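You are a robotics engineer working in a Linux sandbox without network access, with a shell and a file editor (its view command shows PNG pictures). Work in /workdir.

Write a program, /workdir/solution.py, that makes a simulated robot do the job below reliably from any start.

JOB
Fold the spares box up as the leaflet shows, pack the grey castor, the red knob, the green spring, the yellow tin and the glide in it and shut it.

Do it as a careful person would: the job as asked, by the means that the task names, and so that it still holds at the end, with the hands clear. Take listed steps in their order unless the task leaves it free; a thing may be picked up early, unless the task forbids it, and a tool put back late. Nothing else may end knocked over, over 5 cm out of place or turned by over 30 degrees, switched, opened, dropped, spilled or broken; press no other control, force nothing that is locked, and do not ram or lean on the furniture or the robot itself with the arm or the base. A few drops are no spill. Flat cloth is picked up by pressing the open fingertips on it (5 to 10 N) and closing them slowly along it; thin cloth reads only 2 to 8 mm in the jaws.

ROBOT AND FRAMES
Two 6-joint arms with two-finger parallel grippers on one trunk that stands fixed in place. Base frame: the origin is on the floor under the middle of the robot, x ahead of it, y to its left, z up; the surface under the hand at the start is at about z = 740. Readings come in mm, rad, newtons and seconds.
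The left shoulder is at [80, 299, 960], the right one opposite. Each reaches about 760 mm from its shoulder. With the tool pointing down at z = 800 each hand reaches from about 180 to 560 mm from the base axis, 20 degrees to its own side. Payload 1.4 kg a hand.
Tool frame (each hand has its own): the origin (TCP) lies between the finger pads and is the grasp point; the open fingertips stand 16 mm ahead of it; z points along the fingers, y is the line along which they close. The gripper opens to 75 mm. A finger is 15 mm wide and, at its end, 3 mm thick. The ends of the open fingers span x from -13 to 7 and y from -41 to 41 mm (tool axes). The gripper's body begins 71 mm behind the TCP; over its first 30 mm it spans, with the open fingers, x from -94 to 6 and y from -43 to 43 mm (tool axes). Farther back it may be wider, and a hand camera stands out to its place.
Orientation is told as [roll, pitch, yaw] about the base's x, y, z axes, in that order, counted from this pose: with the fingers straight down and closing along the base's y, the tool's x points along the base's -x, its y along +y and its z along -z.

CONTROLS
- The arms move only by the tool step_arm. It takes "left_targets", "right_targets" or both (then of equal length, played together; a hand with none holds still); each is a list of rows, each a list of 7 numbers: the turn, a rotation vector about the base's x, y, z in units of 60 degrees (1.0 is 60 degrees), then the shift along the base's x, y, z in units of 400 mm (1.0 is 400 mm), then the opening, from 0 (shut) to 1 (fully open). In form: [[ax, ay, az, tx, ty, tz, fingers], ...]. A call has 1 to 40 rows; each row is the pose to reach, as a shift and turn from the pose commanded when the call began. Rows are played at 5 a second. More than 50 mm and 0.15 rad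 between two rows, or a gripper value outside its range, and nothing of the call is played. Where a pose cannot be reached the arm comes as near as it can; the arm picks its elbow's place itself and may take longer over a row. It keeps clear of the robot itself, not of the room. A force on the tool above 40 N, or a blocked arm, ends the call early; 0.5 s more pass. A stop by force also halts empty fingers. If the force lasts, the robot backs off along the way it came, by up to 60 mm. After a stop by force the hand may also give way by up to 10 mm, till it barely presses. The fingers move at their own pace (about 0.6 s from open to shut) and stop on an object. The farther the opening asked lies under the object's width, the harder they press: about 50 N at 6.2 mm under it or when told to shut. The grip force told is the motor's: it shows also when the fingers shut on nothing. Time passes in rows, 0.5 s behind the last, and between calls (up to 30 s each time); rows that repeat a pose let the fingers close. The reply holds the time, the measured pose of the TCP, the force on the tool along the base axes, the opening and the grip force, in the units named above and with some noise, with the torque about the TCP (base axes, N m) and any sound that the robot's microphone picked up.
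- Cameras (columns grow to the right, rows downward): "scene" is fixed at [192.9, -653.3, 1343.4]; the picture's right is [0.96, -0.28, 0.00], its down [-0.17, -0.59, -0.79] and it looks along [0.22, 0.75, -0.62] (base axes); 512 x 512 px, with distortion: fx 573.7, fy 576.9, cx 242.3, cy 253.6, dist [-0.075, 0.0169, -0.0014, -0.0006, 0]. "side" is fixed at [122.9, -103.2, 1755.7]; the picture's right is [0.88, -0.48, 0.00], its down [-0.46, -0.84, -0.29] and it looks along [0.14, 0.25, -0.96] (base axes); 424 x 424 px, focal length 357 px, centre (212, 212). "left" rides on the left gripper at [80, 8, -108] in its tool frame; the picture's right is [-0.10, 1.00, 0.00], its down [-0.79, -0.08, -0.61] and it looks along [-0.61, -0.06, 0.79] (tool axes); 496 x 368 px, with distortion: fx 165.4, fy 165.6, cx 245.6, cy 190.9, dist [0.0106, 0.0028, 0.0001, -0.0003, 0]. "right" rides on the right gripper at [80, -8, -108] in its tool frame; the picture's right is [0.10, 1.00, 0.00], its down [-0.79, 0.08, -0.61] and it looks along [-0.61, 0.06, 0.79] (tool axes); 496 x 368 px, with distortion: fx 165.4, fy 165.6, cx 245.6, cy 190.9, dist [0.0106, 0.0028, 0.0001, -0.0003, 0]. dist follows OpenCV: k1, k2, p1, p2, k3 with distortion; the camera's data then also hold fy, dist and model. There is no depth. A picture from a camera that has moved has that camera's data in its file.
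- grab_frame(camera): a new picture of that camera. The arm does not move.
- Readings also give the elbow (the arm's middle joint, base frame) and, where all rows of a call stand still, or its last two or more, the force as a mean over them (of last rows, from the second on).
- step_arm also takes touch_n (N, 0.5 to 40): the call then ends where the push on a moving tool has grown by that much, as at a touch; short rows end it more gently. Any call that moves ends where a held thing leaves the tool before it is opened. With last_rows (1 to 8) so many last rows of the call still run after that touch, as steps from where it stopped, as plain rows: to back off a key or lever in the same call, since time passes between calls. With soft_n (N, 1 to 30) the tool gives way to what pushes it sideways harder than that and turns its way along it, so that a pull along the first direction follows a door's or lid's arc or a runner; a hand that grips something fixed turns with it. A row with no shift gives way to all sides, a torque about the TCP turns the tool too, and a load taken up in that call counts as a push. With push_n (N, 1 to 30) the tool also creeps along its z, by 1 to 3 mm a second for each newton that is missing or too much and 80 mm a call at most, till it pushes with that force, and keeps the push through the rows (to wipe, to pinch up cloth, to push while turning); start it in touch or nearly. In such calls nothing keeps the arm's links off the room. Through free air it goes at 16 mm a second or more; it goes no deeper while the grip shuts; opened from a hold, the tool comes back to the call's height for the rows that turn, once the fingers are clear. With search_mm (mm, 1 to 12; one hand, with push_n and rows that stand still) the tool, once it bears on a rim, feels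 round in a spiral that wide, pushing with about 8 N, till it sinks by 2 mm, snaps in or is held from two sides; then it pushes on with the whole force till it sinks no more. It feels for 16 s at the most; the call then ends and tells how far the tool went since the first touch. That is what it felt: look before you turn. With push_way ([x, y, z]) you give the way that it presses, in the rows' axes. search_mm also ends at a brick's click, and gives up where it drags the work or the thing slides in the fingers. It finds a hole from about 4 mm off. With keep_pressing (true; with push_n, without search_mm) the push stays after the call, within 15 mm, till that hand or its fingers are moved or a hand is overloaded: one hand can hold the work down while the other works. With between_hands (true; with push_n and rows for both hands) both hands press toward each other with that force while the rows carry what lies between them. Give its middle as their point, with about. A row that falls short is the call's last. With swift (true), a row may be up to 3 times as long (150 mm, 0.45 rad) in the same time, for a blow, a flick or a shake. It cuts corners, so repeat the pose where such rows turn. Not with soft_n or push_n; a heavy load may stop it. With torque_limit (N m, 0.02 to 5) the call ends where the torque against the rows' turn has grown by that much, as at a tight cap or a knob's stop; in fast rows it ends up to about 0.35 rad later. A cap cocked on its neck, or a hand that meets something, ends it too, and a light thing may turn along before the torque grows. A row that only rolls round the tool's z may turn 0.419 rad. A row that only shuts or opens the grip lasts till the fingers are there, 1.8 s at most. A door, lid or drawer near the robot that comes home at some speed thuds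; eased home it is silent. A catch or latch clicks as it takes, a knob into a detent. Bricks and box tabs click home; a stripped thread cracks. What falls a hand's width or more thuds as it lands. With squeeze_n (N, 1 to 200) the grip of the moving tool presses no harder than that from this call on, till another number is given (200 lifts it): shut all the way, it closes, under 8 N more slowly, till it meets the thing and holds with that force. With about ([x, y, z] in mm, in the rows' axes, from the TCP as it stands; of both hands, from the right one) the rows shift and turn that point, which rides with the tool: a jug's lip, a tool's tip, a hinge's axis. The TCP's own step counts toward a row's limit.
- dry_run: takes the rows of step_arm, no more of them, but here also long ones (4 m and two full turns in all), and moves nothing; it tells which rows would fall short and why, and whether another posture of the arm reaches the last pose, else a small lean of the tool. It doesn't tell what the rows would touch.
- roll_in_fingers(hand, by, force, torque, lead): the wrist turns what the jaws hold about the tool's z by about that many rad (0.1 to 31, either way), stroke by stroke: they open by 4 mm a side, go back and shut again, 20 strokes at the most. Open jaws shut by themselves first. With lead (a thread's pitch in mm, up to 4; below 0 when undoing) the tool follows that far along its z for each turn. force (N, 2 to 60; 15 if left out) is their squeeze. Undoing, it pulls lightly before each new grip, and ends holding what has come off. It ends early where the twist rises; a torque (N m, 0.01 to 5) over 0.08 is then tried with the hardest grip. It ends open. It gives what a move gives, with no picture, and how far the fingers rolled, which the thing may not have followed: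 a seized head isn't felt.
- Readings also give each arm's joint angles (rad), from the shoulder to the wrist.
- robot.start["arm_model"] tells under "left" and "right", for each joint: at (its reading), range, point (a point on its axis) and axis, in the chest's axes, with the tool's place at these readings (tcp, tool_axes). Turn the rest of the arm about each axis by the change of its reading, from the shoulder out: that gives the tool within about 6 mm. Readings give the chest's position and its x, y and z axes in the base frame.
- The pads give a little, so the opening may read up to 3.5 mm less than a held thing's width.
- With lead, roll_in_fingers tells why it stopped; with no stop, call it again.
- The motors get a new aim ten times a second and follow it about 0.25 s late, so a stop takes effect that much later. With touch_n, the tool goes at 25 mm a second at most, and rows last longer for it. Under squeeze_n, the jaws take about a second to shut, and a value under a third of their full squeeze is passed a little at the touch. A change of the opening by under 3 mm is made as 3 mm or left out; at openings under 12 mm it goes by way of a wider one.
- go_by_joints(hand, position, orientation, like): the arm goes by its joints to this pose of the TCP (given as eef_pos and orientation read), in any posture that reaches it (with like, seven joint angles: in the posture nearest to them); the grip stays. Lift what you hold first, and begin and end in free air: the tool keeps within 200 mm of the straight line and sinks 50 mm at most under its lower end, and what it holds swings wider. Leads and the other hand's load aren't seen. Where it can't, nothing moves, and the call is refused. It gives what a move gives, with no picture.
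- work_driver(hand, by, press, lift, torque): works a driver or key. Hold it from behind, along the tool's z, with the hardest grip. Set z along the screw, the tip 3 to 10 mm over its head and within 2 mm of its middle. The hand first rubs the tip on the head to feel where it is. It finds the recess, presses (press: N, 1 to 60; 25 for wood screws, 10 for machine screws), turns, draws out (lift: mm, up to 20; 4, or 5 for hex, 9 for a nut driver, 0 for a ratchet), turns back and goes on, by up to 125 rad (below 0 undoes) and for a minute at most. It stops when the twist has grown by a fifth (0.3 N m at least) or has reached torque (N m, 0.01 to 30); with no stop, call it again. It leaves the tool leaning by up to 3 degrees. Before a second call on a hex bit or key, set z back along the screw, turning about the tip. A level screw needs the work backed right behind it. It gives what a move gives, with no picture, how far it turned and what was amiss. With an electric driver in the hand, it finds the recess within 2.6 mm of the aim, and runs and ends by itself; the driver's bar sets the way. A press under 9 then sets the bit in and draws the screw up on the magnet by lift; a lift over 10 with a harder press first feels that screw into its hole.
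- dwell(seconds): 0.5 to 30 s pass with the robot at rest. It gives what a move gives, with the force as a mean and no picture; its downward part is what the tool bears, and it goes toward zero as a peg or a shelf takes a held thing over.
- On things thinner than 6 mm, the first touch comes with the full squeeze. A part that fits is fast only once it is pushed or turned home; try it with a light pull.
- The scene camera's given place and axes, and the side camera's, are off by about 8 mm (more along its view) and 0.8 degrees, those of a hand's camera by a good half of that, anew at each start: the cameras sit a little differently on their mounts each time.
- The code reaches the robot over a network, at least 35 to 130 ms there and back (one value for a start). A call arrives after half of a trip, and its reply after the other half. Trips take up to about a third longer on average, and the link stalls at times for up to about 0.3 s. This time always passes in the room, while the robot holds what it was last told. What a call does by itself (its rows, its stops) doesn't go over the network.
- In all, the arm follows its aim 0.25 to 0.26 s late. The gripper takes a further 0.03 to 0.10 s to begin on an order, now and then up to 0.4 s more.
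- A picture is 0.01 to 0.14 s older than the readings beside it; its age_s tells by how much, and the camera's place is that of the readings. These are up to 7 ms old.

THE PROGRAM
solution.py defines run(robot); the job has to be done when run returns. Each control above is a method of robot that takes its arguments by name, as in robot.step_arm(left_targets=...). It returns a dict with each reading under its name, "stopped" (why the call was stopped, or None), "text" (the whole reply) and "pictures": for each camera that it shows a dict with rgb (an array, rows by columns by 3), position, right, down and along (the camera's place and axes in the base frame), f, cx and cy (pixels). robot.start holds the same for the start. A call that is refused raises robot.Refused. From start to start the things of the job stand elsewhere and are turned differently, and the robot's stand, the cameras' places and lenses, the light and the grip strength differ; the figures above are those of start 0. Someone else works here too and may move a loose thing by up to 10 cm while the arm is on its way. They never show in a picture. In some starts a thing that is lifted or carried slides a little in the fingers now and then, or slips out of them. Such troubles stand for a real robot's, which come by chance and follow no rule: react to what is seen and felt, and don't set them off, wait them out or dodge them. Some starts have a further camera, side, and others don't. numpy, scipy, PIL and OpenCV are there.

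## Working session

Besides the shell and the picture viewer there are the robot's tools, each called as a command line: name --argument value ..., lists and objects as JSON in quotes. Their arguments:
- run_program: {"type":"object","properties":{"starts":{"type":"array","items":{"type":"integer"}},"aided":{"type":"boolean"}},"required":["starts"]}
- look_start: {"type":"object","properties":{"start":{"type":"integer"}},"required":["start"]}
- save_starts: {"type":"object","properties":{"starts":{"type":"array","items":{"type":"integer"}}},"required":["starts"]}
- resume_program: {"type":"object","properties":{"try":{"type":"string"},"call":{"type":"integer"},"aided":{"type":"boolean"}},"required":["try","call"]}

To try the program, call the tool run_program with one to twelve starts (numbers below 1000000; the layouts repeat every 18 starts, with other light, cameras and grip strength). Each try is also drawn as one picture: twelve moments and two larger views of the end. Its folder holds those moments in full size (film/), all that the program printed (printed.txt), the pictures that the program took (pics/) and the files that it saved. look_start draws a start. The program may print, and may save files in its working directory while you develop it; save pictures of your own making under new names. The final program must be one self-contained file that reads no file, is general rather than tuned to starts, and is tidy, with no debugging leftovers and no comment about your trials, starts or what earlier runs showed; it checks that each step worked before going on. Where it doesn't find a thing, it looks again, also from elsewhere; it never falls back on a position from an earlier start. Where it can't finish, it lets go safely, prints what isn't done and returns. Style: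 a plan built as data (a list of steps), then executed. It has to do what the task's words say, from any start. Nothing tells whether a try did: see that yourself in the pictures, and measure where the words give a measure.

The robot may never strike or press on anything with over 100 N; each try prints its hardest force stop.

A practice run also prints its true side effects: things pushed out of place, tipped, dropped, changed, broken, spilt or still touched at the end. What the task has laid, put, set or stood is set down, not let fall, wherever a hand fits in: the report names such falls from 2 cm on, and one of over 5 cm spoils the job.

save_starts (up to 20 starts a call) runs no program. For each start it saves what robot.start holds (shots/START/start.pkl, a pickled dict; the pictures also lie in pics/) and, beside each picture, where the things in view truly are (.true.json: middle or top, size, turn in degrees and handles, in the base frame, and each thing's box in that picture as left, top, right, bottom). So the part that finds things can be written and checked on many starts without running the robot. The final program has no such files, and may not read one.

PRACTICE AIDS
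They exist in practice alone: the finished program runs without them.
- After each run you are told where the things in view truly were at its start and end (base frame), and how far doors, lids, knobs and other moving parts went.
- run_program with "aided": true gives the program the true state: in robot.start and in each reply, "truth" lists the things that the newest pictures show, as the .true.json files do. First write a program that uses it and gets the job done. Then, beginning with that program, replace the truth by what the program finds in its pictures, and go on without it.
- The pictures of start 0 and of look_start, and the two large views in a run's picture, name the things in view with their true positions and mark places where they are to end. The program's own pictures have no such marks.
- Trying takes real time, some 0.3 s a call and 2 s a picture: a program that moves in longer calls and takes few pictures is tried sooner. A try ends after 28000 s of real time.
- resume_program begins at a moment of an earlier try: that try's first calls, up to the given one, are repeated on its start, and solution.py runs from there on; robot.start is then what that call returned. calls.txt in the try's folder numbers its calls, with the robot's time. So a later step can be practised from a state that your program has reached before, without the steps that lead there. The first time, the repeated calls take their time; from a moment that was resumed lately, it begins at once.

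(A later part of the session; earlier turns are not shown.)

```bash
cd /workdir; cat src/e_find.py
```

```text
from d_plan import *
# ---------------------------------------------------------------- finding things on the table

CELL = 2.0
TABLE_TOP = np.stack(np.meshgrid(np.arange(80, 860, CELL), np.arange(-640, 640, CELL), indexing='ij'), -1)
FAR_EDGE = 770
LIKENESS = 0.45  # the least match at which a spare counts as seen
PAD = np.array([-1, 0, 7.0])
TABLE_GREY, CARD_BROWN = (1, 1, 1), (1.2, 0.98, 0.74)
LEAFLET_HALF, LEAFLET_LEAN = 210, rad(30)
LEAFLET = np.array([[-np.cos(LEAFLET_LEAN), 0, np.sin(LEAFLET_LEAN), 0], [1, 0, 0, 200], [0, 0, 1, 270],
                    [0, 1, 0, LEAFLET_HALF], [0, -1, 0, LEAFLET_HALF]])


def square(half, cell):
    return np.stack(np.meshgrid(*[np.arange(-(half // cell), half // cell + 1) * cell] * 2, indexing='ij'), -1)


def plan_view(lens, places, height):
    """The picture as it falls on these places of a level plane over the table, and how well each is seen."""
    points = apply(inverse(lens.pose), vec(places[..., 0], places[..., 1], TABLE + height))
    return sample(lens.image, lens.pixels(points)), lens.shows(points, 2) * (300 / np.linalg.norm(points, axis=-1)) ** 6


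def overview(lenses, height):
    """The table from above, put together from several pictures, and where it was seen."""
    views = [plan_view(lens, TABLE_TOP, height) for lens in lenses]
    total = sum(weight for _, weight in views)
    return np.float32(sum(rgb * weight[..., None] for rgb, weight in views) / (total[..., None] + 1e-12)), total > 0


def paint(canvas, cell, points, eye, height, colour):
    """Fill the outline of a convex body as it falls, seen from `eye`, on a plan view centred on the origin."""
    fallen = eye + (points - eye) * (eye[2] - height) / np.maximum(eye[2] - points[:, 2:], 20)
    cv2.fillConvexPoly(canvas, cv2.convexHull(np.int32(8 * (fallen[:, 1::-1] / cell + len(canvas) // 2))), colour, shift=3)


def best_match(pairs, turns):
    """Where, and how turned, patterns gather most from their views of the table: the share and (x, y, turn)."""
    best = -np.inf, None
    for angle in turns:
        score = 0
        for evidence, pattern in pairs:
            M = cv2.getRotationMatrix2D((len(pattern) // 2,) * 2, np.degrees(angle), 1)
            score += cv2.filter2D(np.float32(evidence[::2, ::2]), -1, cv2.warpAffine(pattern, M, pattern.shape),
                                  borderType=cv2.BORDER_CONSTANT) / abs(pattern).sum() / len(pairs)
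        if score.max() > best[0]:
            best = score.max(), np.r_[TABLE_TOP[::2, ::2].reshape(-1, 2)[score.argmax()], angle]
    return best


def card_evidence(rgb, seen):
    return np.clip((0.12 - abs(warmth(rgb) - 0.25)) / 0.04, -1, 1) * (seen > 0)


def card_mask(eye, folds, cell):
    """Where the card falls on the table, seen from a point in the box frame."""
    card = np.zeros((2 * int(380 // cell) + 1,) * 2, np.float32)
    for name, frame in panel_frames(folds).items():
        paint(card, cell, apply(frame, vec(*PANELS[name].corners.T, 0)), eye, 2, 1)
    return card


def card_pattern(eye, folds):
    """The card (1) and the table round it (-1)."""
    card = card_mask(eye, folds, 2 * CELL)
    return 2 * card - cv2.dilate(card, np.ones((15, 15)))


def find_leaflet(lenses, nearest):
    """The pose of the middle of the leaflet's foot, a bright edge of known length beyond x = `nearest`, or None."""
    rgb, seen = overview(lenses, 0)
    light = cv2.blur(rgb[..., 1] + rgb[..., 2] / 2, (3, 3))
    step = np.roll(light, -2, 0) / (np.roll(light, 2, 0) + 1)
    evidence = np.clip((step - 1.15) / 0.2, 0, 1) * np.roll(warmth(rgb) < 0.14, 3, 0)
    evidence = np.where(cv2.erode(np.uint8(seen), np.ones((7, 7))), evidence, 0.3) * (TABLE_TOP[..., 0] > nearest)
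    x, y = np.moveaxis(abs(square(LEAFLET_HALF + 60, 2 * CELL)), -1, 0)
    share, found = best_match([(evidence, np.float32((x < 1) * np.where(y < LEAFLET_HALF, 1, -1)))], rad(np.arange(-40, 41)))
    return flat_pose(*found) if share > 0.4 else None


def rings(*sizes):
    """Points of level circles, each given by its radius and height."""
    angles = rad(np.arange(0, 360, 18))
    return np.vstack([vec(r * np.cos(angles), r * np.sin(angles), z) for r, z in sizes])


def rod(radius, start, stop, y, z):
    return rings((radius, start), (radius, stop))[:, ::-1] + [0, y, z]


def tones(rgb):
    """Brightness and two hues, on scales where shade only adds a constant."""
    r, g, b = np.moveaxis(np.log(rgb + 0.06), -1, 0)
    return np.float32(np.stack([(r + g + b) / 3, 1.5 * (r - g), g - b], -1))


def detail(view):
    """The fine pattern of a view in tones, with the hues stressed."""
    return (view - cv2.blur(view, (13, 13))) * np.float32([1, 3, 3])


@dataclass
class Spare:
    """A part to be packed: its coloured convex pieces, painted in this order, and where it lies."""
    pieces: list
    balls: list               # (x, y, radius) of upright cylinders that hold it
    grip_height: float
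    width: float
    period: float = 0.0       # the turn in degrees after which it looks the same; 0 if it is round
    grips: tuple = ()         # the hand's yaws on it that give a good hold, if it is not round
    pose: np.ndarray = None
    relayed: bool = False     # whether it was brought nearer for packing

    def __post_init__(self):
        self.grips = (*self.grips, *np.add(self.grips, 180))
        self.balls = np.array(self.balls, float)
        self.top = max(points[:, 2].max() for points, _ in self.pieces)

    def grasp(self, yaw, lean):
        return place(spin(2, rad(yaw)) @ hand(0, lean), self.grip_height * UP, PAD)

    def distance(self, points):
        x, y, z = beyond(points, moved(np.eye(3, 4), self.pose))
        beside = np.min([np.sqrt((x - a) ** 2 + (y - b) ** 2) - radius for a, b, radius in self.balls], 0)
        return np.sqrt(np.maximum(beside, 0) ** 2 + np.maximum(z - self.top, 0) ** 2)

    def match(self, lens, near, reach, floor=0.0, cell=1.25):
        """How well, and at which pose, the part fits a picture within `reach` of a place."""
        places = near + square(reach + 55, cell)
        rgb, seen = plan_view(lens, places, floor + 20)
        if not seen.any():
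            return 0.0, None
        ground = np.median(rgb[seen > 0], 0)
        view = tones(np.where(seen[..., None] > 0, rgb, ground) / ground[1])
        eye, fits = lens.pose[:3, 3] - [*near, TABLE + floor], []
        for yaw in rad(np.arange(0, self.period, 10) if self.period else [0]):
            canvas = np.zeros(square(55, cell).shape[:2] + (3,), np.float32)
            for points, colour in self.pieces:
                paint(canvas, cell, points @ spin(2, yaw).T, eye, 20, colour)
            body = canvas[..., 0] > 0
            canvas[~body] = CARD_BROWN if floor else TABLE_GREY
            mask = cv2.dilate(np.uint8(body), cv2.getStructuringElement(cv2.MORPH_ELLIPSE, (int(16 / cell) | 1,) * 2))
            model, n = cv2.blur(tones(canvas), (3, 3)), len(canvas)
            score = cv2.matchTemplate(view, model, cv2.TM_CCOEFF_NORMED, mask=mask)
            score[~(abs(score) <= 1)] = 0
            i, j = np.unravel_index(score.argmax(), score.shape)
            fine = cv2.matchTemplate(detail(view[i:i + n, j:j + n]), detail(model), cv2.TM_CCOEFF_NORMED).item()
            pose = shift(0, 0, floor) @ flat_pose(*places[i + n // 2, j + n // 2], yaw)
            fits.append((score[i, j] + 2 * fine, (score[i, j] + fine) / 2, pose))
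        return max(fits, key=lambda fit: fit[0])[1:]


def make_spares():
    dark, metal, hood = (0.36, 0.36, 0.38), (1.15, 1.1, 0.95), rings((22.5, 8), (22.5, 25))
    castor = [(rings((20.5, 0), (20.5, 15)), (0.85, 0.85, 0.88)), (rings((17, 15), (17, 25)), (0.15, 0.15, 0.16)),
              (hood[hood[:, 0] > -3], (0.28, 0.28, 0.29)), (rod(6.5, 0, 25, 14, 23), (0.28, 0.28, 0.29)),
              (rod(4, 32, 46, 14, 23), (1.6, 1.55, 1.4)), (rings((19.7, 27), (19.7, 38)), (1.25, 1.25, 1.3)),
              (rings((14.6, 38)), (0.28, 0.28, 0.29))]
    return {'grey castor': Spare(castor, [(0, 1, 22), (24, 15.5, 8), (43, 15.5, 7)], 18, 44, 360, (-20, 0, 20, 40, 60)),
            'red knob': Spare([(rings((21.5, 0), (21.5, 32)), (1.4, 0.38, 0.33))], [(0, 0, 22)], 16, 43),
            'green spring': Spare([(rod(13.5, -18, 18, 0, 13.5), (0.3, 0.66, 0.34))], [(-7, 0, 16), (7, 0, 16)], 13, 27, 180, (-20, 0, 20)),
            'yellow tin': Spare([(rings((23.5, 0), (23.5, 22)), (1.45, 1.1, 0.3))], [(0, 0, 24)], 12, 47),
            'glide': Spare([(rings((21, 0), (21, 6), (8, 17)), dark), (rings((5, 18), (5, 40)), metal)], [(0, 0, 21)], 30, 10)}


def blobs(lenses, obstacles, count=20):
    """The places on the table that stand out most, in colour, darkness or pattern, from all that lies round them."""
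    rgb, seen = overview(lenses, 20)
    rgb[~seen] = ground = np.median(rgb[seen], 0)
    view = tones(rgb / ground[1])
    middle = cv2.blur(np.dstack([view, 3 * abs(view - cv2.blur(view, (9, 9)))[..., 0]]), (15, 15))
    around = [np.roll(middle, np.int32(np.round(22 * vec(np.cos(a), np.sin(a), 0)[:2])), (0, 1)) for a in rad(np.arange(0, 360, 30))]
    contrast = np.percentile(np.linalg.norm(middle - around, axis=-1), 20, axis=0) * seen * (TABLE_TOP[..., 0] < FAR_EDGE)
    for planes in obstacles:
        contrast *= solid_distance(vec(*TABLE_TOP.T, TABLE + 10), planes).T > 0
    peaks = contrast * (contrast == cv2.dilate(contrast, np.ones((21, 21))))
    return TABLE_TOP.reshape(-1, 2)[np.argsort(-peaks.ravel())[:count]]


def best_lens(lenses, near):
    return max(lenses, key=lambda lens: np.percentile(plan_view(lens, near + square(35, 7), 20)[1], 5))


class Finder(Hands):
    """Looking at the table."""

    FIRST_VIEWS = [((295, 300, 930), 0, 0), ((400, 200, 1020), -10, 14), ((380, 170, 960), -65, 0)]
    MORE_VIEWS = [((430, 370, 990), 0, 20), ((270, 430, 930), 45, 0), ((310, 130, 960), -20, 0)]
    CLOSE_VIEWS = [((350, 150, 880), 0, 0), ((320, 170, 840), -50, 0), ((340, 180, 825), 10, 20)]

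    def views(self, views):
        """Pictures by both hands; a view is the left fingertips' place, yaw and lean, mirrored for the right."""
        lenses = []
        for point, yaw, lean in views:
            goals = {arm: place(hand(yaw * arm.side, lean), np.multiply(point, [1, arm.side, 1])) for arm in self.arms}
            ready = [arm for arm in self.arms if self.margins(self.shapes(arm, arm.joints(goals[arm]), OPEN)).min() > 0.8]
            for arm in 2 * sorted(ready, key=lambda arm: arm.side * arm.plan[1, 3]):
                if gap(arm.plan, goals[arm])[0] > 15 or arm.opening < OPEN:
                    self.travel(arm, goals[arm], OPEN).wait(2)
                    self.play()
            lenses += map(self.picture, ready)
        return lenses

    def place_leaflet(self):
        """Find the leaflet in the first pictures, with the cameras as they are now calibrated."""
        for lens in self.first_lenses:
            lens.pose = self.belief.camera(lens, self.belief.x)
        leaflet = find_leaflet(self.first_lenses, self.first_edge + 120)
        self.obstacles = [] if leaflet is None else [moved(LEAFLET, leaflet)]

    def find_blank(self, lenses):
        flat = card_pattern(1e4 * UP, {})
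        share, found = best_match([(card_evidence(*overview(lenses, 2)), flat)], rad(np.arange(-180, 180, 4)))
        self.belief.expect(Belief.PLACE, found, [15, 15, 0.06])
        self.belief.expect_folds(dict.fromkeys(CREASES, 0), 0.3)
        return share > 0.35 and self.fit(lenses)

    def find_spares(self, lenses, names):
        """Give each of these spares the place where it fits best; returns those that were not found."""
        fits = []
        for near in blobs(lenses, self.obstacles):
            lens, floor = best_lens(lenses, near), 2 * HALF * self.on_card(near)
            fits += [(*spare.match(lens, near, 24, floor), name) for name, spare in self.spares.items()]
        found = {}
        for score, pose, name in sorted(fits, key=lambda fit: -fit[0]):
            if score > LIKENESS and name not in found and all(gap(pose, other)[0] > 25 for other in found.values()):
                found[name] = pose
        for name in set(names) & set(found):
            self.spares[name].pose = found[name]
        return [name for name in names if name not in found]

    def on_card(self, point):
        local = apply(inverse(self.belief.box()), vec(*point, TABLE))
        return any(card_distance(local, name, frame) < 2 and frame[2, 2] > 0.9
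                   for name, frame in panel_frames(self.belief.folds()).items())

    def survey(self):
        """Find the blank, the leaflet and the spares, and calibrate both arms on the blank's outline."""
        self.spares, self.obstacles, lenses = make_spares(), [], self.views(self.FIRST_VIEWS)
        if not self.find_blank(lenses):
            lenses += self.views(self.MORE_VIEWS)
            if not self.find_blank(lenses):
                raise Trouble('the blank was not found')
        outline = apply(self.belief.box(), edge_points(panel_frames({})))
        self.first_edge, self.middle = outline[:, 0].min(), outline[:, 1].mean()
        self.first_lenses = list(lenses)
        self.place_leaflet()
        for lens in self.views(self.CLOSE_VIEWS):
            self.fit([lens])
            self.first_lenses.append(lens)
        self.place_leaflet()
        self.seek(list(self.spares), lenses)

    def seek(self, names, lenses):
        if missing := self.find_spares(lenses, names):
            more = self.views(self.MORE_VIEWS)
            self.fit(more)
            if missing := self.find_spares(lenses + more, self.find_spares(more, missing)):
                raise Trouble('not found: ' + ', '.join(missing))

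    def likeliest(self, lenses, guesses):
        """Of these guesses at some creases and the present belief, the one that best explains where card is seen."""
        box, places, folds = self.belief.box(), square(380, CELL), self.belief.folds()
        places = apply(box, vec(places[..., 0], places[..., 1], 0))[..., :2]
        guesses = [{name: folds[name] for name in guesses[0]}, *guesses]
        scores = 15.0 * (np.arange(len(guesses)) == 0)
        for lens in lenses:
            evidence = card_evidence(*plan_view(lens, places, 2))
            eye = apply(inverse(box), lens.pose[:3, 3])
            scores += [np.sum(evidence * card_mask(eye, folds | guess, CELL)) for guess in guesses]
        return guesses[scores.argmax()]

    def telling_views(self, arm, creases):
        """Poses of a hand, first those from which the card's outline tells most about these creases."""
        box, folds = self.belief.box(), self.belief.folds()
        x, y, z, yaw = grid(range(-160, 161, 80), range(-160, 321, 80), (120, 190), range(-135, 181, 45)).T
        poses = box @ place(hand(yaw), vec(x, y, z))
        poses = poses[(joint_room(arm.joints(poses)) > 0.15) & (poses[:, 1, 3] * arm.side > -120)]
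        poses = poses[self.clearances(arm, arm.joints(poses), 0).min(1) > 2.5]
        frames, lens, worth = panel_frames(folds), self.sights[arm], []
        points = np.array([edge_points(panel_frames(folds | bent)) for bent in ({}, *[{c: folds[c] + 1} for c in creases])])
        for pose in poses:
            V = inverse(pose @ MOUNT[arm.name]) @ box
            index, pixels, normals = silhouette(lens, {name: V @ T for name, T in frames.items()}, 3)
            motion = np.sum((lens.pixels(apply(V, points[1:, index])) - pixels) * normals, -1)
            worth.append(np.log(len(index) + 1) + np.sum(np.log(abs(motion).sum(1) + 0.5) / np.arange(1, len(creases) + 1)))
        return poses[np.argsort(worth)[::-1]]

    def view_box(self, creases):
        """A telling picture by each hand, while the other keeps out of the way."""
        lenses = []
        for arm in sorted(self.arms, key=lambda arm: arm.side * arm.plan[1, 3]):
            self.park(self.other(arm))
            for pose in self.telling_views(arm, creases)[:1]:
                self.travel(arm, pose, 0).wait(2)
                self.play()
                lenses.append(self.picture(arm))
        return lenses

    def inspect(self, doubts=()):
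        """Look at the box with both hands: where it lies now, and which guess of each list of doubts holds."""
        prior = self.belief
        for least in (0.6, 0.45):
            lenses = self.view_box([name for guesses in doubts for name in guesses[0]]) if least > 0.5 else self.views(self.FIRST_VIEWS)
            fits = []
            for lost in (False, True):
                self.belief = copy.deepcopy(prior)
                if lost:
                    self.find_box(lenses)
                for guesses in doubts * min(len(doubts), 2):
                    self.belief.expect_folds(self.likeliest(lenses, guesses), 4)
                fits.append(self.belief.fitted(lenses))
                if fits[-1][0] > 0.75:
                    break
            self.belief = prior
            if self.adopt(lenses, *max(fits, key=lambda fit: fit[0]), least):
                return
        raise Trouble('the box does not look as it should')

    def find_box(self, lenses):
        for spread in (40, 8):
            to_box = inverse(self.belief.box())
            pairs = [(card_evidence(*plan_view(lens, TABLE_TOP, 2)),
                      card_pattern(apply(to_box, lens.pose[:3, 3]), self.belief.folds())) for lens in lenses]
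            _, found = best_match(pairs, self.belief.x[2] + rad(np.linspace(-spread, spread, 17)))
            self.belief.expect(Belief.PLACE, found, [7, 7, 0.04])
```

```bash
cd /workdir; cat src/e_move.py
```

```text
from e_find import *
# ---------------------------------------------------------------- holding, sliding and carrying

SHUT = np.vstack([FINGER, FINGER * [1, -1, 1, 1]])
FLOOR = 2 * HALF
INSIDE = np.array([[-80, -52], [80, 63]])  # the part of the floor that wings and flap leave free
LAYOUTS = [{'grey castor': (-33 * s, 22, 70 + 50 * s), 'red knob': (0, -28, 0), 'green spring': (55 * s, -28, 0),
            'yellow tin': (37 * s, 34, 0), 'glide': (-55 * s, -27, 0)} for s in (1, -1)]  # x, y and turn of each in the box
LEANS = (-10, 5, 20, 32, 44)
HANDY = np.array([405, -15])               # where the arms get at all sides of the box


def stands_out(R, direction, depth=12):
    """How far the last `depth` mm of the shut fingers stand out from their tip in this direction."""
    near = SHUT[SHUT[:, 2] > TIP[2] - depth]
    way = times(np.swapaxes(R, -1, -2), direction)
    return np.max(way @ (near[:, :3] - TIP).T + near[:, 3], -1)


def clear(move, offset, **more):
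    """A waypoint beside another, with no push."""
    return replace(move, pose=rigid(p=offset) @ move.pose, force=np.zeros(3), torque=np.zeros(3), **more)


def screened(arm, pose, spare_pose):
    """A cost that grows as the shelf comes between the hand's camera and a spare."""
    sight_line = np.linspace(spare_pose[..., :3, 3] - [24, 0, 0], (pose @ MOUNT[arm.name])[..., :3, 3], 16)
    return np.maximum(-solid_distance(sight_line, SHELF).min(0), 0) / 5


def stations(way, step):
    """Places (x, y, yaw) of the box along a way, about `step` apart."""
    legs = [np.linspace(a, b, int(np.linalg.norm((b - a) * [1, 1, 250]) / step) + 2)[1:] for a, b in zip(way, way[1:])]
    return np.vstack([way[0], *legs])


class Mover(Finder):
    """Strokes that hold the card down, slide it, and carry the spares."""

    handled = None

    def lying(self):
        """The panels that lie on the table, or nearly."""
        return tuple(name for name, T in panel_frames(self.belief.folds()).items() if T[2, 2] > 0.9)

    def holding(self, xs, ys, best, on_wall=False, leans=(-28, 0, 28), way=(), folds={}):
        """Shut fingers press the card down at one of these places, if they can near `best`, and lead it along `way`."""
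        touches = (*FRONT, *FRONT_EARS, 'lid', 'flap') if on_wall else self.lying()

        def moves(arm, options):
            x, y, yaw, lean_x, lean_y = options.T
            R, box = hand(yaw, lean_x, lean_y), self.belief.box()
            low = FLOOR + WALL * on_wall + stands_out(R, -UP)
            over = [Move(box @ place(R, vec(x, y, low + z)), step=20, folds=folds, touches=touches * (z < 20))
                    for z in (70, 12, 0)]
            down, press = replace(over[2], force=-11 * UP, step=3, pause=1), arm.firmest(over[2].pose)
            cost = np.hypot(lean_x, lean_y) / 80 + on_wall * np.cos(rad(yaw)) ** 2 / 2
            if len(way):
                return [*over[:2], replace(down, cost=cost),
                        *[replace(down, pose=flat_pose(*to) @ inverse(box) @ down.pose, box=flat_pose(*to)) for to in way[1:]]]
            return [*over[:2], down, replace(over[2], force=vec(0, 0, -press), cost=cost + (19 - press) / 5)]

        def mismatch(options, work):
            return np.hypot(*(options[:, :2] - best(work)).T) / 80

        options, frames = grid(xs, ys, range(-135, 181, 45), (-20, 0, 20), leans), panel_frames(self.belief.folds())
        off_card = np.min([card_distance(options[:, :3] * [1, 1, 0], name, frames[name]) for name in self.lying()], 0)
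        return Stroke(options[(off_card < 2) | on_wall], moves, mismatch)

    def chosen(self, stroke, hold=None, arms=None):
        choice = self.choose(stroke, hold, arms)[1]
        if choice is None:
            raise NoRoom('no room for the hands')
        return choice

    def begin(self, stroke, hold=None):
        """Choose a stroke, take hold, look from its first pose; returns the arm, its moves and the holder."""
        arm, option, held = self.chosen(stroke, hold)
        holder = self.other(arm) if hold else None
        if holder:
            first = hold.moves(holder, held)[0]
            self.travel(holder, first.pose, 0).wait(1)
            self.play()
            self.look(holder)
            *down, press = hold.moves(holder, held)
            self.follow(holder, down)
            self.play()
            self.note('hold', holder)
            holder.go(holder.pose(), press.push())
            self.play()
            self.belief.loosen(4)
        else:
            self.park(self.other(arm))
        first = stroke.moves(arm, option)[0]
        self.travel(arm, first.pose, first.opening).wait(1)
        self.play()
        self.look(arm)
        return arm, stroke.moves(arm, option), holder

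    def end(self, holder, slack=4):
        if holder:
            holder.rise(18)
            self.play()
        self.belief.loosen(slack)

    def pinch(self, names, options, height, folds={}):
        """Poses in the box frame with the pads on both faces of a panel, the tips this far from its crease.

        An option is the panel's number among the names, the place along its crease, the hand's flip and its lean.
        """
        number, along, flip, lean = options
        frames = panel_frames(self.belief.folds() | folds)
        F = np.array([frames[name] @ crease_frame(name) for name in names])[np.int32(number)] @ rigid(spin(1, np.pi / 2))
        return F @ place(spin(0, rad(lean)) @ hand(90 * flip), vec(0, along, height))

    def dragging(self, way):
        """A standing side wall is pinched at its top and the box is led along a way of places (x, y, yaw)."""
        standing = [name for name in SIDES if 65 < self.belief.folds()[name] < 105]

        def moves(arm, options):
            def move(box, height, opening=3, **more):
                return Move(box @ self.pinch(standing, options.T, WALL - 20 + height), opening, touches=standing, box=box,
                            grip=3 * (opening == 3), **more)

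            start, *places = [self.belief.box(), *[flat_pose(*to) for to in way[1:]]]
            return [move(start, 60, 36, cost=abs(options.T[1]) / 100 + abs(options.T[3]) / 60), move(start, 0, 36, step=12),
                    move(start, 0, pause=3), move(start, 3), *[move(to, 3, step=10) for to in places],
                    move(places[-1], 0, pause=2), move(places[-1], 0, 24, pause=2), move(places[-1], 70, 24, pause=1)]

        return Stroke(grid(range(len(standing)), (-35, 0, 35), (-1, 1), (-30, -15, 0, 15, 30)), moves) if standing else None

    def shift_box(self, way):
        """Drag the box along a way by a wall, or if none can be held, slide it under the fingertips."""
        stroke = self.dragging(way)
        if stroke is None or self.choose(stroke)[1] is None:
            return self.slide(way)
        arm, moves, _ = self.begin(stroke)
        self.follow(arm, moves[1:3])
        self.play()
        if arm.width < 1.0:
            raise Trouble('the side wall is not in the fingers')
        self.follow(arm, moves[3:-2])
        self.belief.expect(Belief.PLACE, way[-1], [7, 7, 0.05])
        self.play()
        self.note('*dragged', arm)
        self.follow(arm, moves[-2:])
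        self.play()
        self.look(arm)

    def slide(self, way):
        """Both hands press on the card, far apart, and lead it along a way of places (x, y, yaw)."""
        front = self.holding((-35, 0, 35), (-105, -35), None, way=way)
        lid = self.holding((-35, 0, 35), (170, 215), lambda work: (0, 215), way=way)
        arm, option, held = self.chosen(front, lid)
        strokes = {arm: (front, option), self.other(arm): (lid, held)}
        for arm, (stroke, option) in strokes.items():
            self.travel(arm, stroke.moves(arm, option)[0].pose, 0).wait(1)
            self.play()
        for arm in strokes:
            self.look(arm)
        for arm, (stroke, option) in strokes.items():
            self.follow(arm, stroke.moves(arm, option)[:3])
        self.play()
        grips = {arm: inverse(self.belief.box()) @ arm.pose() for arm in strokes}
        pulls = {arm: np.zeros(2) for arm in strokes}
        for station in [*stations([self.belief.x[Belief.PLACE], *way[1:]], 10)[1:], *[way[-1]] * 3]:
            for arm, grip in grips.items():
                arm.go(flat_pose(*station) @ grip, [*pulls[arm], -11]).wait(1)
            self.level()
            self.play()
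            for arm, pull in pulls.items():
                pulls[arm] = capped(pull + 0.55 * arm.force_for(arm.lag() * [1, 1, 0])[:2], 13)
                self.note('slide', arm)
        for arm in strokes:
            arm.go(arm.pose(), -9 * UP).rise(18)
        self.play()
        self.belief.expect(Belief.PLACE, way[-1], [10, 10, 0.05])
        self.inspect()

    def card_points(self, places):
        """Points round the card's panels with the box at each of these places."""
        return apply(flat_pose(*np.transpose(places))[:, None], edge_points(panel_frames(self.belief.folds()))[::5])

    def way_to(self, goal):
        """A way for the box that keeps it off the leaflet and the shelf, or None."""
        start = self.belief.x[Belief.PLACE]
        nearer = [min(start[0], goal[0]) - back for back in (0, 25)]
        for via in [[], *[[np.r_[x, start[1:]]] for x in nearer], *[[np.r_[x, start[1:]], np.r_[x, goal[1:]]] for x in nearer]]:
            points = self.card_points(stations([start, *via, goal], 12))
            room = np.min([solid_distance(points, planes).min(1) for planes in [SHELF - [0, 0, 0, -4], *self.obstacles]], 0)
            if room[-1] > 14 and room.min() > min(room[0] - 0.5, 12):
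                return [start, *via, goal]
        return None

    def near_card(self, way, wanted=30):
        """The spares on the table that the card would come close to on this way, or leave less room than wanted."""
        points = self.card_points(stations(way, 15))
        room = np.r_[np.full(len(points) - 1, 16), wanted]
        return [name for name, spare in self.spares.items()
                if name not in self.packed and (spare.distance(points).min(1) < room).any()]

    def effort(self, strokes, goal, without=()):
        """What the strokes would cost with the box at this place and these spares out of the way."""
        trial = copy.copy(self)
        trial.belief, trial.spares = copy.deepcopy(self.belief), {k: v for k, v in self.spares.items() if k not in without}
        trial.belief.x[Belief.PLACE] = goal
        return strokes(trial) + max(self.first_edge + 50 - goal[0], 0) / 20  # the base stays where table was seen

    def make_room(self, strokes, easy):
        """Slide the box, and set spares aside, unless the strokes (a function that rates them) are easy as things lie."""
        for _ in range(3):
            cost = self.effort(strokes, self.belief.x[Belief.PLACE]) - 0.6
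            if cost < easy:
                return
            self.place_leaflet()
            cost, way, blocking = self.better_place(strokes, cost, easy)
            if way is None:
                return
            for name in blocking:
                self.set_aside(name, way, self.spares[name].pose[:3, 3])
            if len(way) > 1:
                self.shift_box([self.belief.x[Belief.PLACE], *way[1:]])
            easy = max(easy, cost) + 0.3

    def pick(self, names, strokes, easy):
        """The first of these panels whose strokes are easy as things lie, or else the easiest, with room made for it."""
        costs = {}
        for name in names:
            costs[name] = self.effort(functools.partial(strokes, name=name), self.belief.x[Belief.PLACE])
            if costs[name] - 0.6 < easy:
                return name
        name = min(costs, key=costs.get)
        self.make_room(functools.partial(strokes, name=name), easy)
        return name

    def better_place(self, strokes, cost, easy):
        """What the strokes cost at a better place for the box, the way there, and the spares that are in that way."""
        here, best, tried = self.belief.x[Belief.PLACE], (cost, None, ()), 0
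        straight = np.pi * np.round(here[2] / np.pi)
        goals = grid(range(325, 446, 20), HANDY[1] + np.arange(-120, 121, 40), straight + rad([-22, -14, -7, 0, 7, 14, 22]))
        odd = (np.linalg.norm((goals - [*HANDY, straight]) / [50, 150, 0.6], axis=1)
               + np.linalg.norm((goals - here) / [500, 500, 2], axis=1))
        ways = itertools.islice(filter(None, map(self.way_to, goals[np.argsort(odd)])), 24)
        for way, wanted in itertools.chain([([here], 30)], zip(ways, itertools.cycle([30] * 7 + [100])), [([here], 100)]):
            blocking = self.near_card(way, wanted)
            if len(way) == 1 and not blocking:
                continue
            cost, tried = self.effort(strokes, way[-1], blocking) + 0.2 * len(blocking), tried + 1
            if cost < best[0]:
                best = cost, way, blocking
            if best[0] < easy + tried / 12:
                break
        return best

    def taking(self, name):
        """A spare is gripped from above and lifted; an option is the hand's yaw on it and its lean."""
        spare = self.spares[name]

        def moves(arm, options):
            yaw, lean = options.T
            wide = min(spare.width + 36, OPEN)

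            def move(height, opening, **more):
                return Move(shift(0, 0, height) @ spare.pose @ spare.grasp(yaw, lean), opening, touches=(name,), **more)

            cost = abs(lean - 10) / 50 + np.minimum(abs(np.sin(rad(yaw))) * 2, 0.8) * bool(spare.period)
            cost += screened(arm, move(55, wide).pose, spare.pose)
            return [move(70, OPEN, cost=cost), move(40, wide, pause=1), move(0, wide, step=8, pause=1),
                    move(0, spare.width, grip=OPEN, pause=5), move(60, spare.width, grip=OPEN, step=15)]

        return Stroke(grid(spare.grips or range(0, 360, 20), LEANS), moves)

    def setting(self, name, goals, costs):
        """A spare is set down; an option is the grasp and the number of one of these poses."""
        spare = self.spares[name]

        def moves(arm, options):
            yaw, lean, goal = options.T

            def move(height, free=0, **more):
                pose = shift(0, 0, height) @ goals[np.int32(goal)] @ spare.grasp(yaw, lean)
                return Move(pose, spare.width + free, grip=OPEN * (free == 0), touches=(name,), **more)

            cost = costs[np.int32(goal)] + screened(arm, move(70).pose, goals[np.int32(goal)])
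            return [move(75, cost=cost), move(12, step=12), move(0, force=-1.5 * UP, step=3, pause=2),
                    move(0, 9, pause=3), move(70, 9, step=12)]

        return Stroke(grid(spare.grips or [0], LEANS, range(len(goals))), moves)

    def plan_carry(self, name, taking, setting, slack):
        """The arm and grasp with which a spare is taken and set down most easily, and the ways to set it down then.

        To do both with one grasp may cost `slack` more than to do each in the easiest way.
        """
        best, choice, apart = np.inf, None, np.full(2, np.inf)
        for arm in self.arms:
            (takes, costs, _), (sets, set_costs, _) = (self.rate(arm, s.moves(arm, s.options)) for s in (taking, setting))
            apart = np.minimum(apart, [costs.min(initial=np.inf), set_costs.min(initial=np.inf)])
            for grasp, cost in zip(taking.options[takes], costs):
                same = (setting.options[sets, :2] == grasp * [bool(self.spares[name].period), 1]).all(1)
                if same.any() and cost + set_costs[same].min() < best:
                    best, choice = cost + set_costs[same].min(), (arm, grasp, replace(setting, options=setting.options[sets[same]]))
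        if choice is None or best > apart.sum() + slack:
            raise NoRoom(f'no hand can carry the {name} there')
        return choice

    def sight(self, arm, name):
        """Look for a spare where it should be; says how far off it is."""
        spare, lens, self.handled = self.spares[name], self.picture(arm), name
        self.fit([lens])
        for reach in (20, 120):
            score, pose = spare.match(lens, spare.pose[:2, 3], reach, spare.pose[2, 3] - TABLE)
            others = [other.pose for other in self.spares.values() if other is not spare and other.pose is not None]
            if score > LIKENESS and all(gap(pose, other)[0] > 22 for other in others):
                if spare.period:
                    turns = [pose @ rigid(spin(2, a)) for a in rad(np.arange(0, 360, spare.period))]
                    pose = min(turns, key=lambda turned: gap(turned, spare.pose)[1])
                (distance, angle), spare.pose, self.handled = gap(pose, spare.pose), pose, None
                return distance + 20 * angle
        raise Trouble(f'the {name} is not where it was')

    def carry(self, name, goals, costs, slack=np.inf):
        """Pick a spare up and set it down at the best of these poses."""
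        spare, taking = self.spares[name], self.taking(name)
        for tolerance in (9, 9, 12, 16, 20):
            arm, grasp, setting = self.plan_carry(name, taking, self.setting(name, goals, costs), slack)
            self.park(self.other(arm))
            self.travel(arm, taking.moves(arm, grasp)[0].pose, OPEN).wait(2)
            self.play()
            if self.sight(arm, name) > tolerance:
                continue
            self.follow(arm, taking.moves(arm, grasp)[1:2])
            self.play()
            if self.sight(arm, name) < tolerance:
                break
        else:
            raise Trouble(f'the {name} does not stay where it is seen')
        self.handled, (_, above, down, grip, lift) = name, taking.moves(arm, grasp)
        self.follow(arm, [above, down])
        self.play()
        self.note('down', arm)
        if arm.lag()[2] < -9:
            raise Trouble(f'the fingers do not get down beside the {name}')
        self.bear(arm, name, [grip], squeeze_n=30)
        arm.load, arm.bulk = down, 26.0
        self.bear(arm, name, [lift])
        option = self.chosen(setting, arms=[arm])[1]
        self.travel(arm, setting.moves(arm, option)[0].pose).wait(2)
        self.bear(arm, name, [])
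        self.fit([self.picture(arm)])
        moves = setting.moves(arm, option)
        self.bear(arm, name, moves[:3])
        self.note('*set', arm)
        if arm.lag()[2] < -14:
            raise Trouble(f'the {name} does not get down')
        spare.pose = rigid(p=-arm.lag() * [1, 1, 0]) @ goals[int(option[2])]
        arm.load, arm.bulk = None, 0.0
        self.follow(arm, moves[3:])
        self.play(squeeze_n=UNLIMITED)
        self.handled = None
        return arm

    def bear(self, arm, name, moves, **options):
        self.follow(arm, moves)
        self.play(**options)
        self.check_load(arm, name)

    def check_load(self, arm, name):
        if not -8 < arm.width - self.spares[name].width < 14:
            raise Trouble(f'the {name} is not in the fingers')

    def set_aside(self, name, way, near):
        """Carry a spare to a free place near this point that is well clear of the box's way."""
        spare, last = self.spares[name], way[-1]
        places = np.array([*stations(way, 15), [*HANDY, np.pi * np.round(last[2] / np.pi)]])
        before_front = apply(flat_pose(*places[-2:].T), [0, -235, 0])
        card = np.vstack([self.card_points(places).reshape(-1, 3)[::3], before_front])
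        spots = grid(np.arange(max(self.first_edge + 20, 240), 570, 20), self.middle + np.arange(-520, 521, 20), [TABLE + 10])
        room = [np.linalg.norm(spots[:, None] - card, axis=-1).min(1) - 15,
                *[solid_distance(spots, planes) - 30 for planes in self.obstacles],
                *[other.distance(spots) for other in self.spares.values() if other is not spare]]
        cost = np.linalg.norm(spots - near, axis=1) / 150 + np.exp((65 - np.min(room, 0)) / 12)
        best = np.argsort(cost)[:8]
        x, y, yaw = np.r_[tuple(np.c_[spots[best, :2], np.full(len(best), a)] for a in rad(np.arange(0, 360, 45)))].T
        self.sight(self.carry(name, flat_pose(x, y, yaw), np.tile(cost[best], 8)), name)

    def places_in_box(self, name, reach, step):
        """Poses for a spare within reach of its slot in either layout, and how much is wrong with each."""
        spare, box, poses, costs = self.spares[name], self.belief.box(), [], []
        shifts = np.arange(-reach, reach + 1, step)
        offsets = grid(shifts, shifts, (-15, 0, 15) if spare.period and reach < 20 else range(0, 360, 30))
        for layout in LAYOUTS:
            x, y, yaw = (layout[name] + offsets).T
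            pose = box @ rigid(spin(2, rad(yaw)), vec(x, y, FLOOR))
            centres, radii = apply(pose[:, None], spare.balls * [1, 1, 0]), spare.balls[:, 2]
            local = apply(inverse(box), centres)[..., :2]
            room = [np.minimum(local - INSIDE[0], INSIDE[1] - local).min(-1) + 6,
                    *[self.spares[other].distance(centres) for other in self.packed]]
            astray = sum(np.linalg.norm(self.spares[other].pose[:2, 3] - apply(box, vec(*layout[other][:2], 0))[:2])
                         for other in self.packed)
            poses.append(pose)
            costs.append(np.hypot(*offsets.T[:2]) / 12 + np.exp((4 - (np.min(room, 0) - radii).min(1)) / 2) + astray / 30
                         + bool(spare.period) * 20 * np.sin(np.pi * offsets[:, 2] / 360) ** 2)
        poses, costs = np.vstack(poses), np.hstack(costs)
        best = np.argsort(costs)[:min(np.sum(costs < costs.min() + 2 + reach / 8), 200 if spare.period else 900)]
        return poses[best], costs[best]

    def pack(self, name):
        """Set a spare down in its slot, by way of a handier place if that helps, or else wherever it fits."""
        spare = self.spares[name]
        for reach, step, slack in ((5, 5, 1.2), (5, 5, 1.2), (15, 5, np.inf), (120, 8, np.inf)):
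            try:
                self.carry(name, *self.places_in_box(name, reach, step), slack)
                return self.packed.append(name)
            except NoRoom:
                if self.handled or reach > 15:
                    raise
            if not spare.relayed:
                spare.relayed = True
                self.set_aside(name, [self.belief.x[Belief.PLACE]], vec(self.belief.x[0], spare.pose[1, 3], TABLE))

    def in_box(self, name):
        spare = self.spares[name]
        centres = apply(inverse(self.belief.box()) @ spare.pose, spare.balls * [1, 1, 0])[:, :2]
        return (np.minimum(centres - INSIDE[0], INSIDE[1] + [0, 10] - centres).min(1) - spare.balls[:, 2]).min() > -6
```

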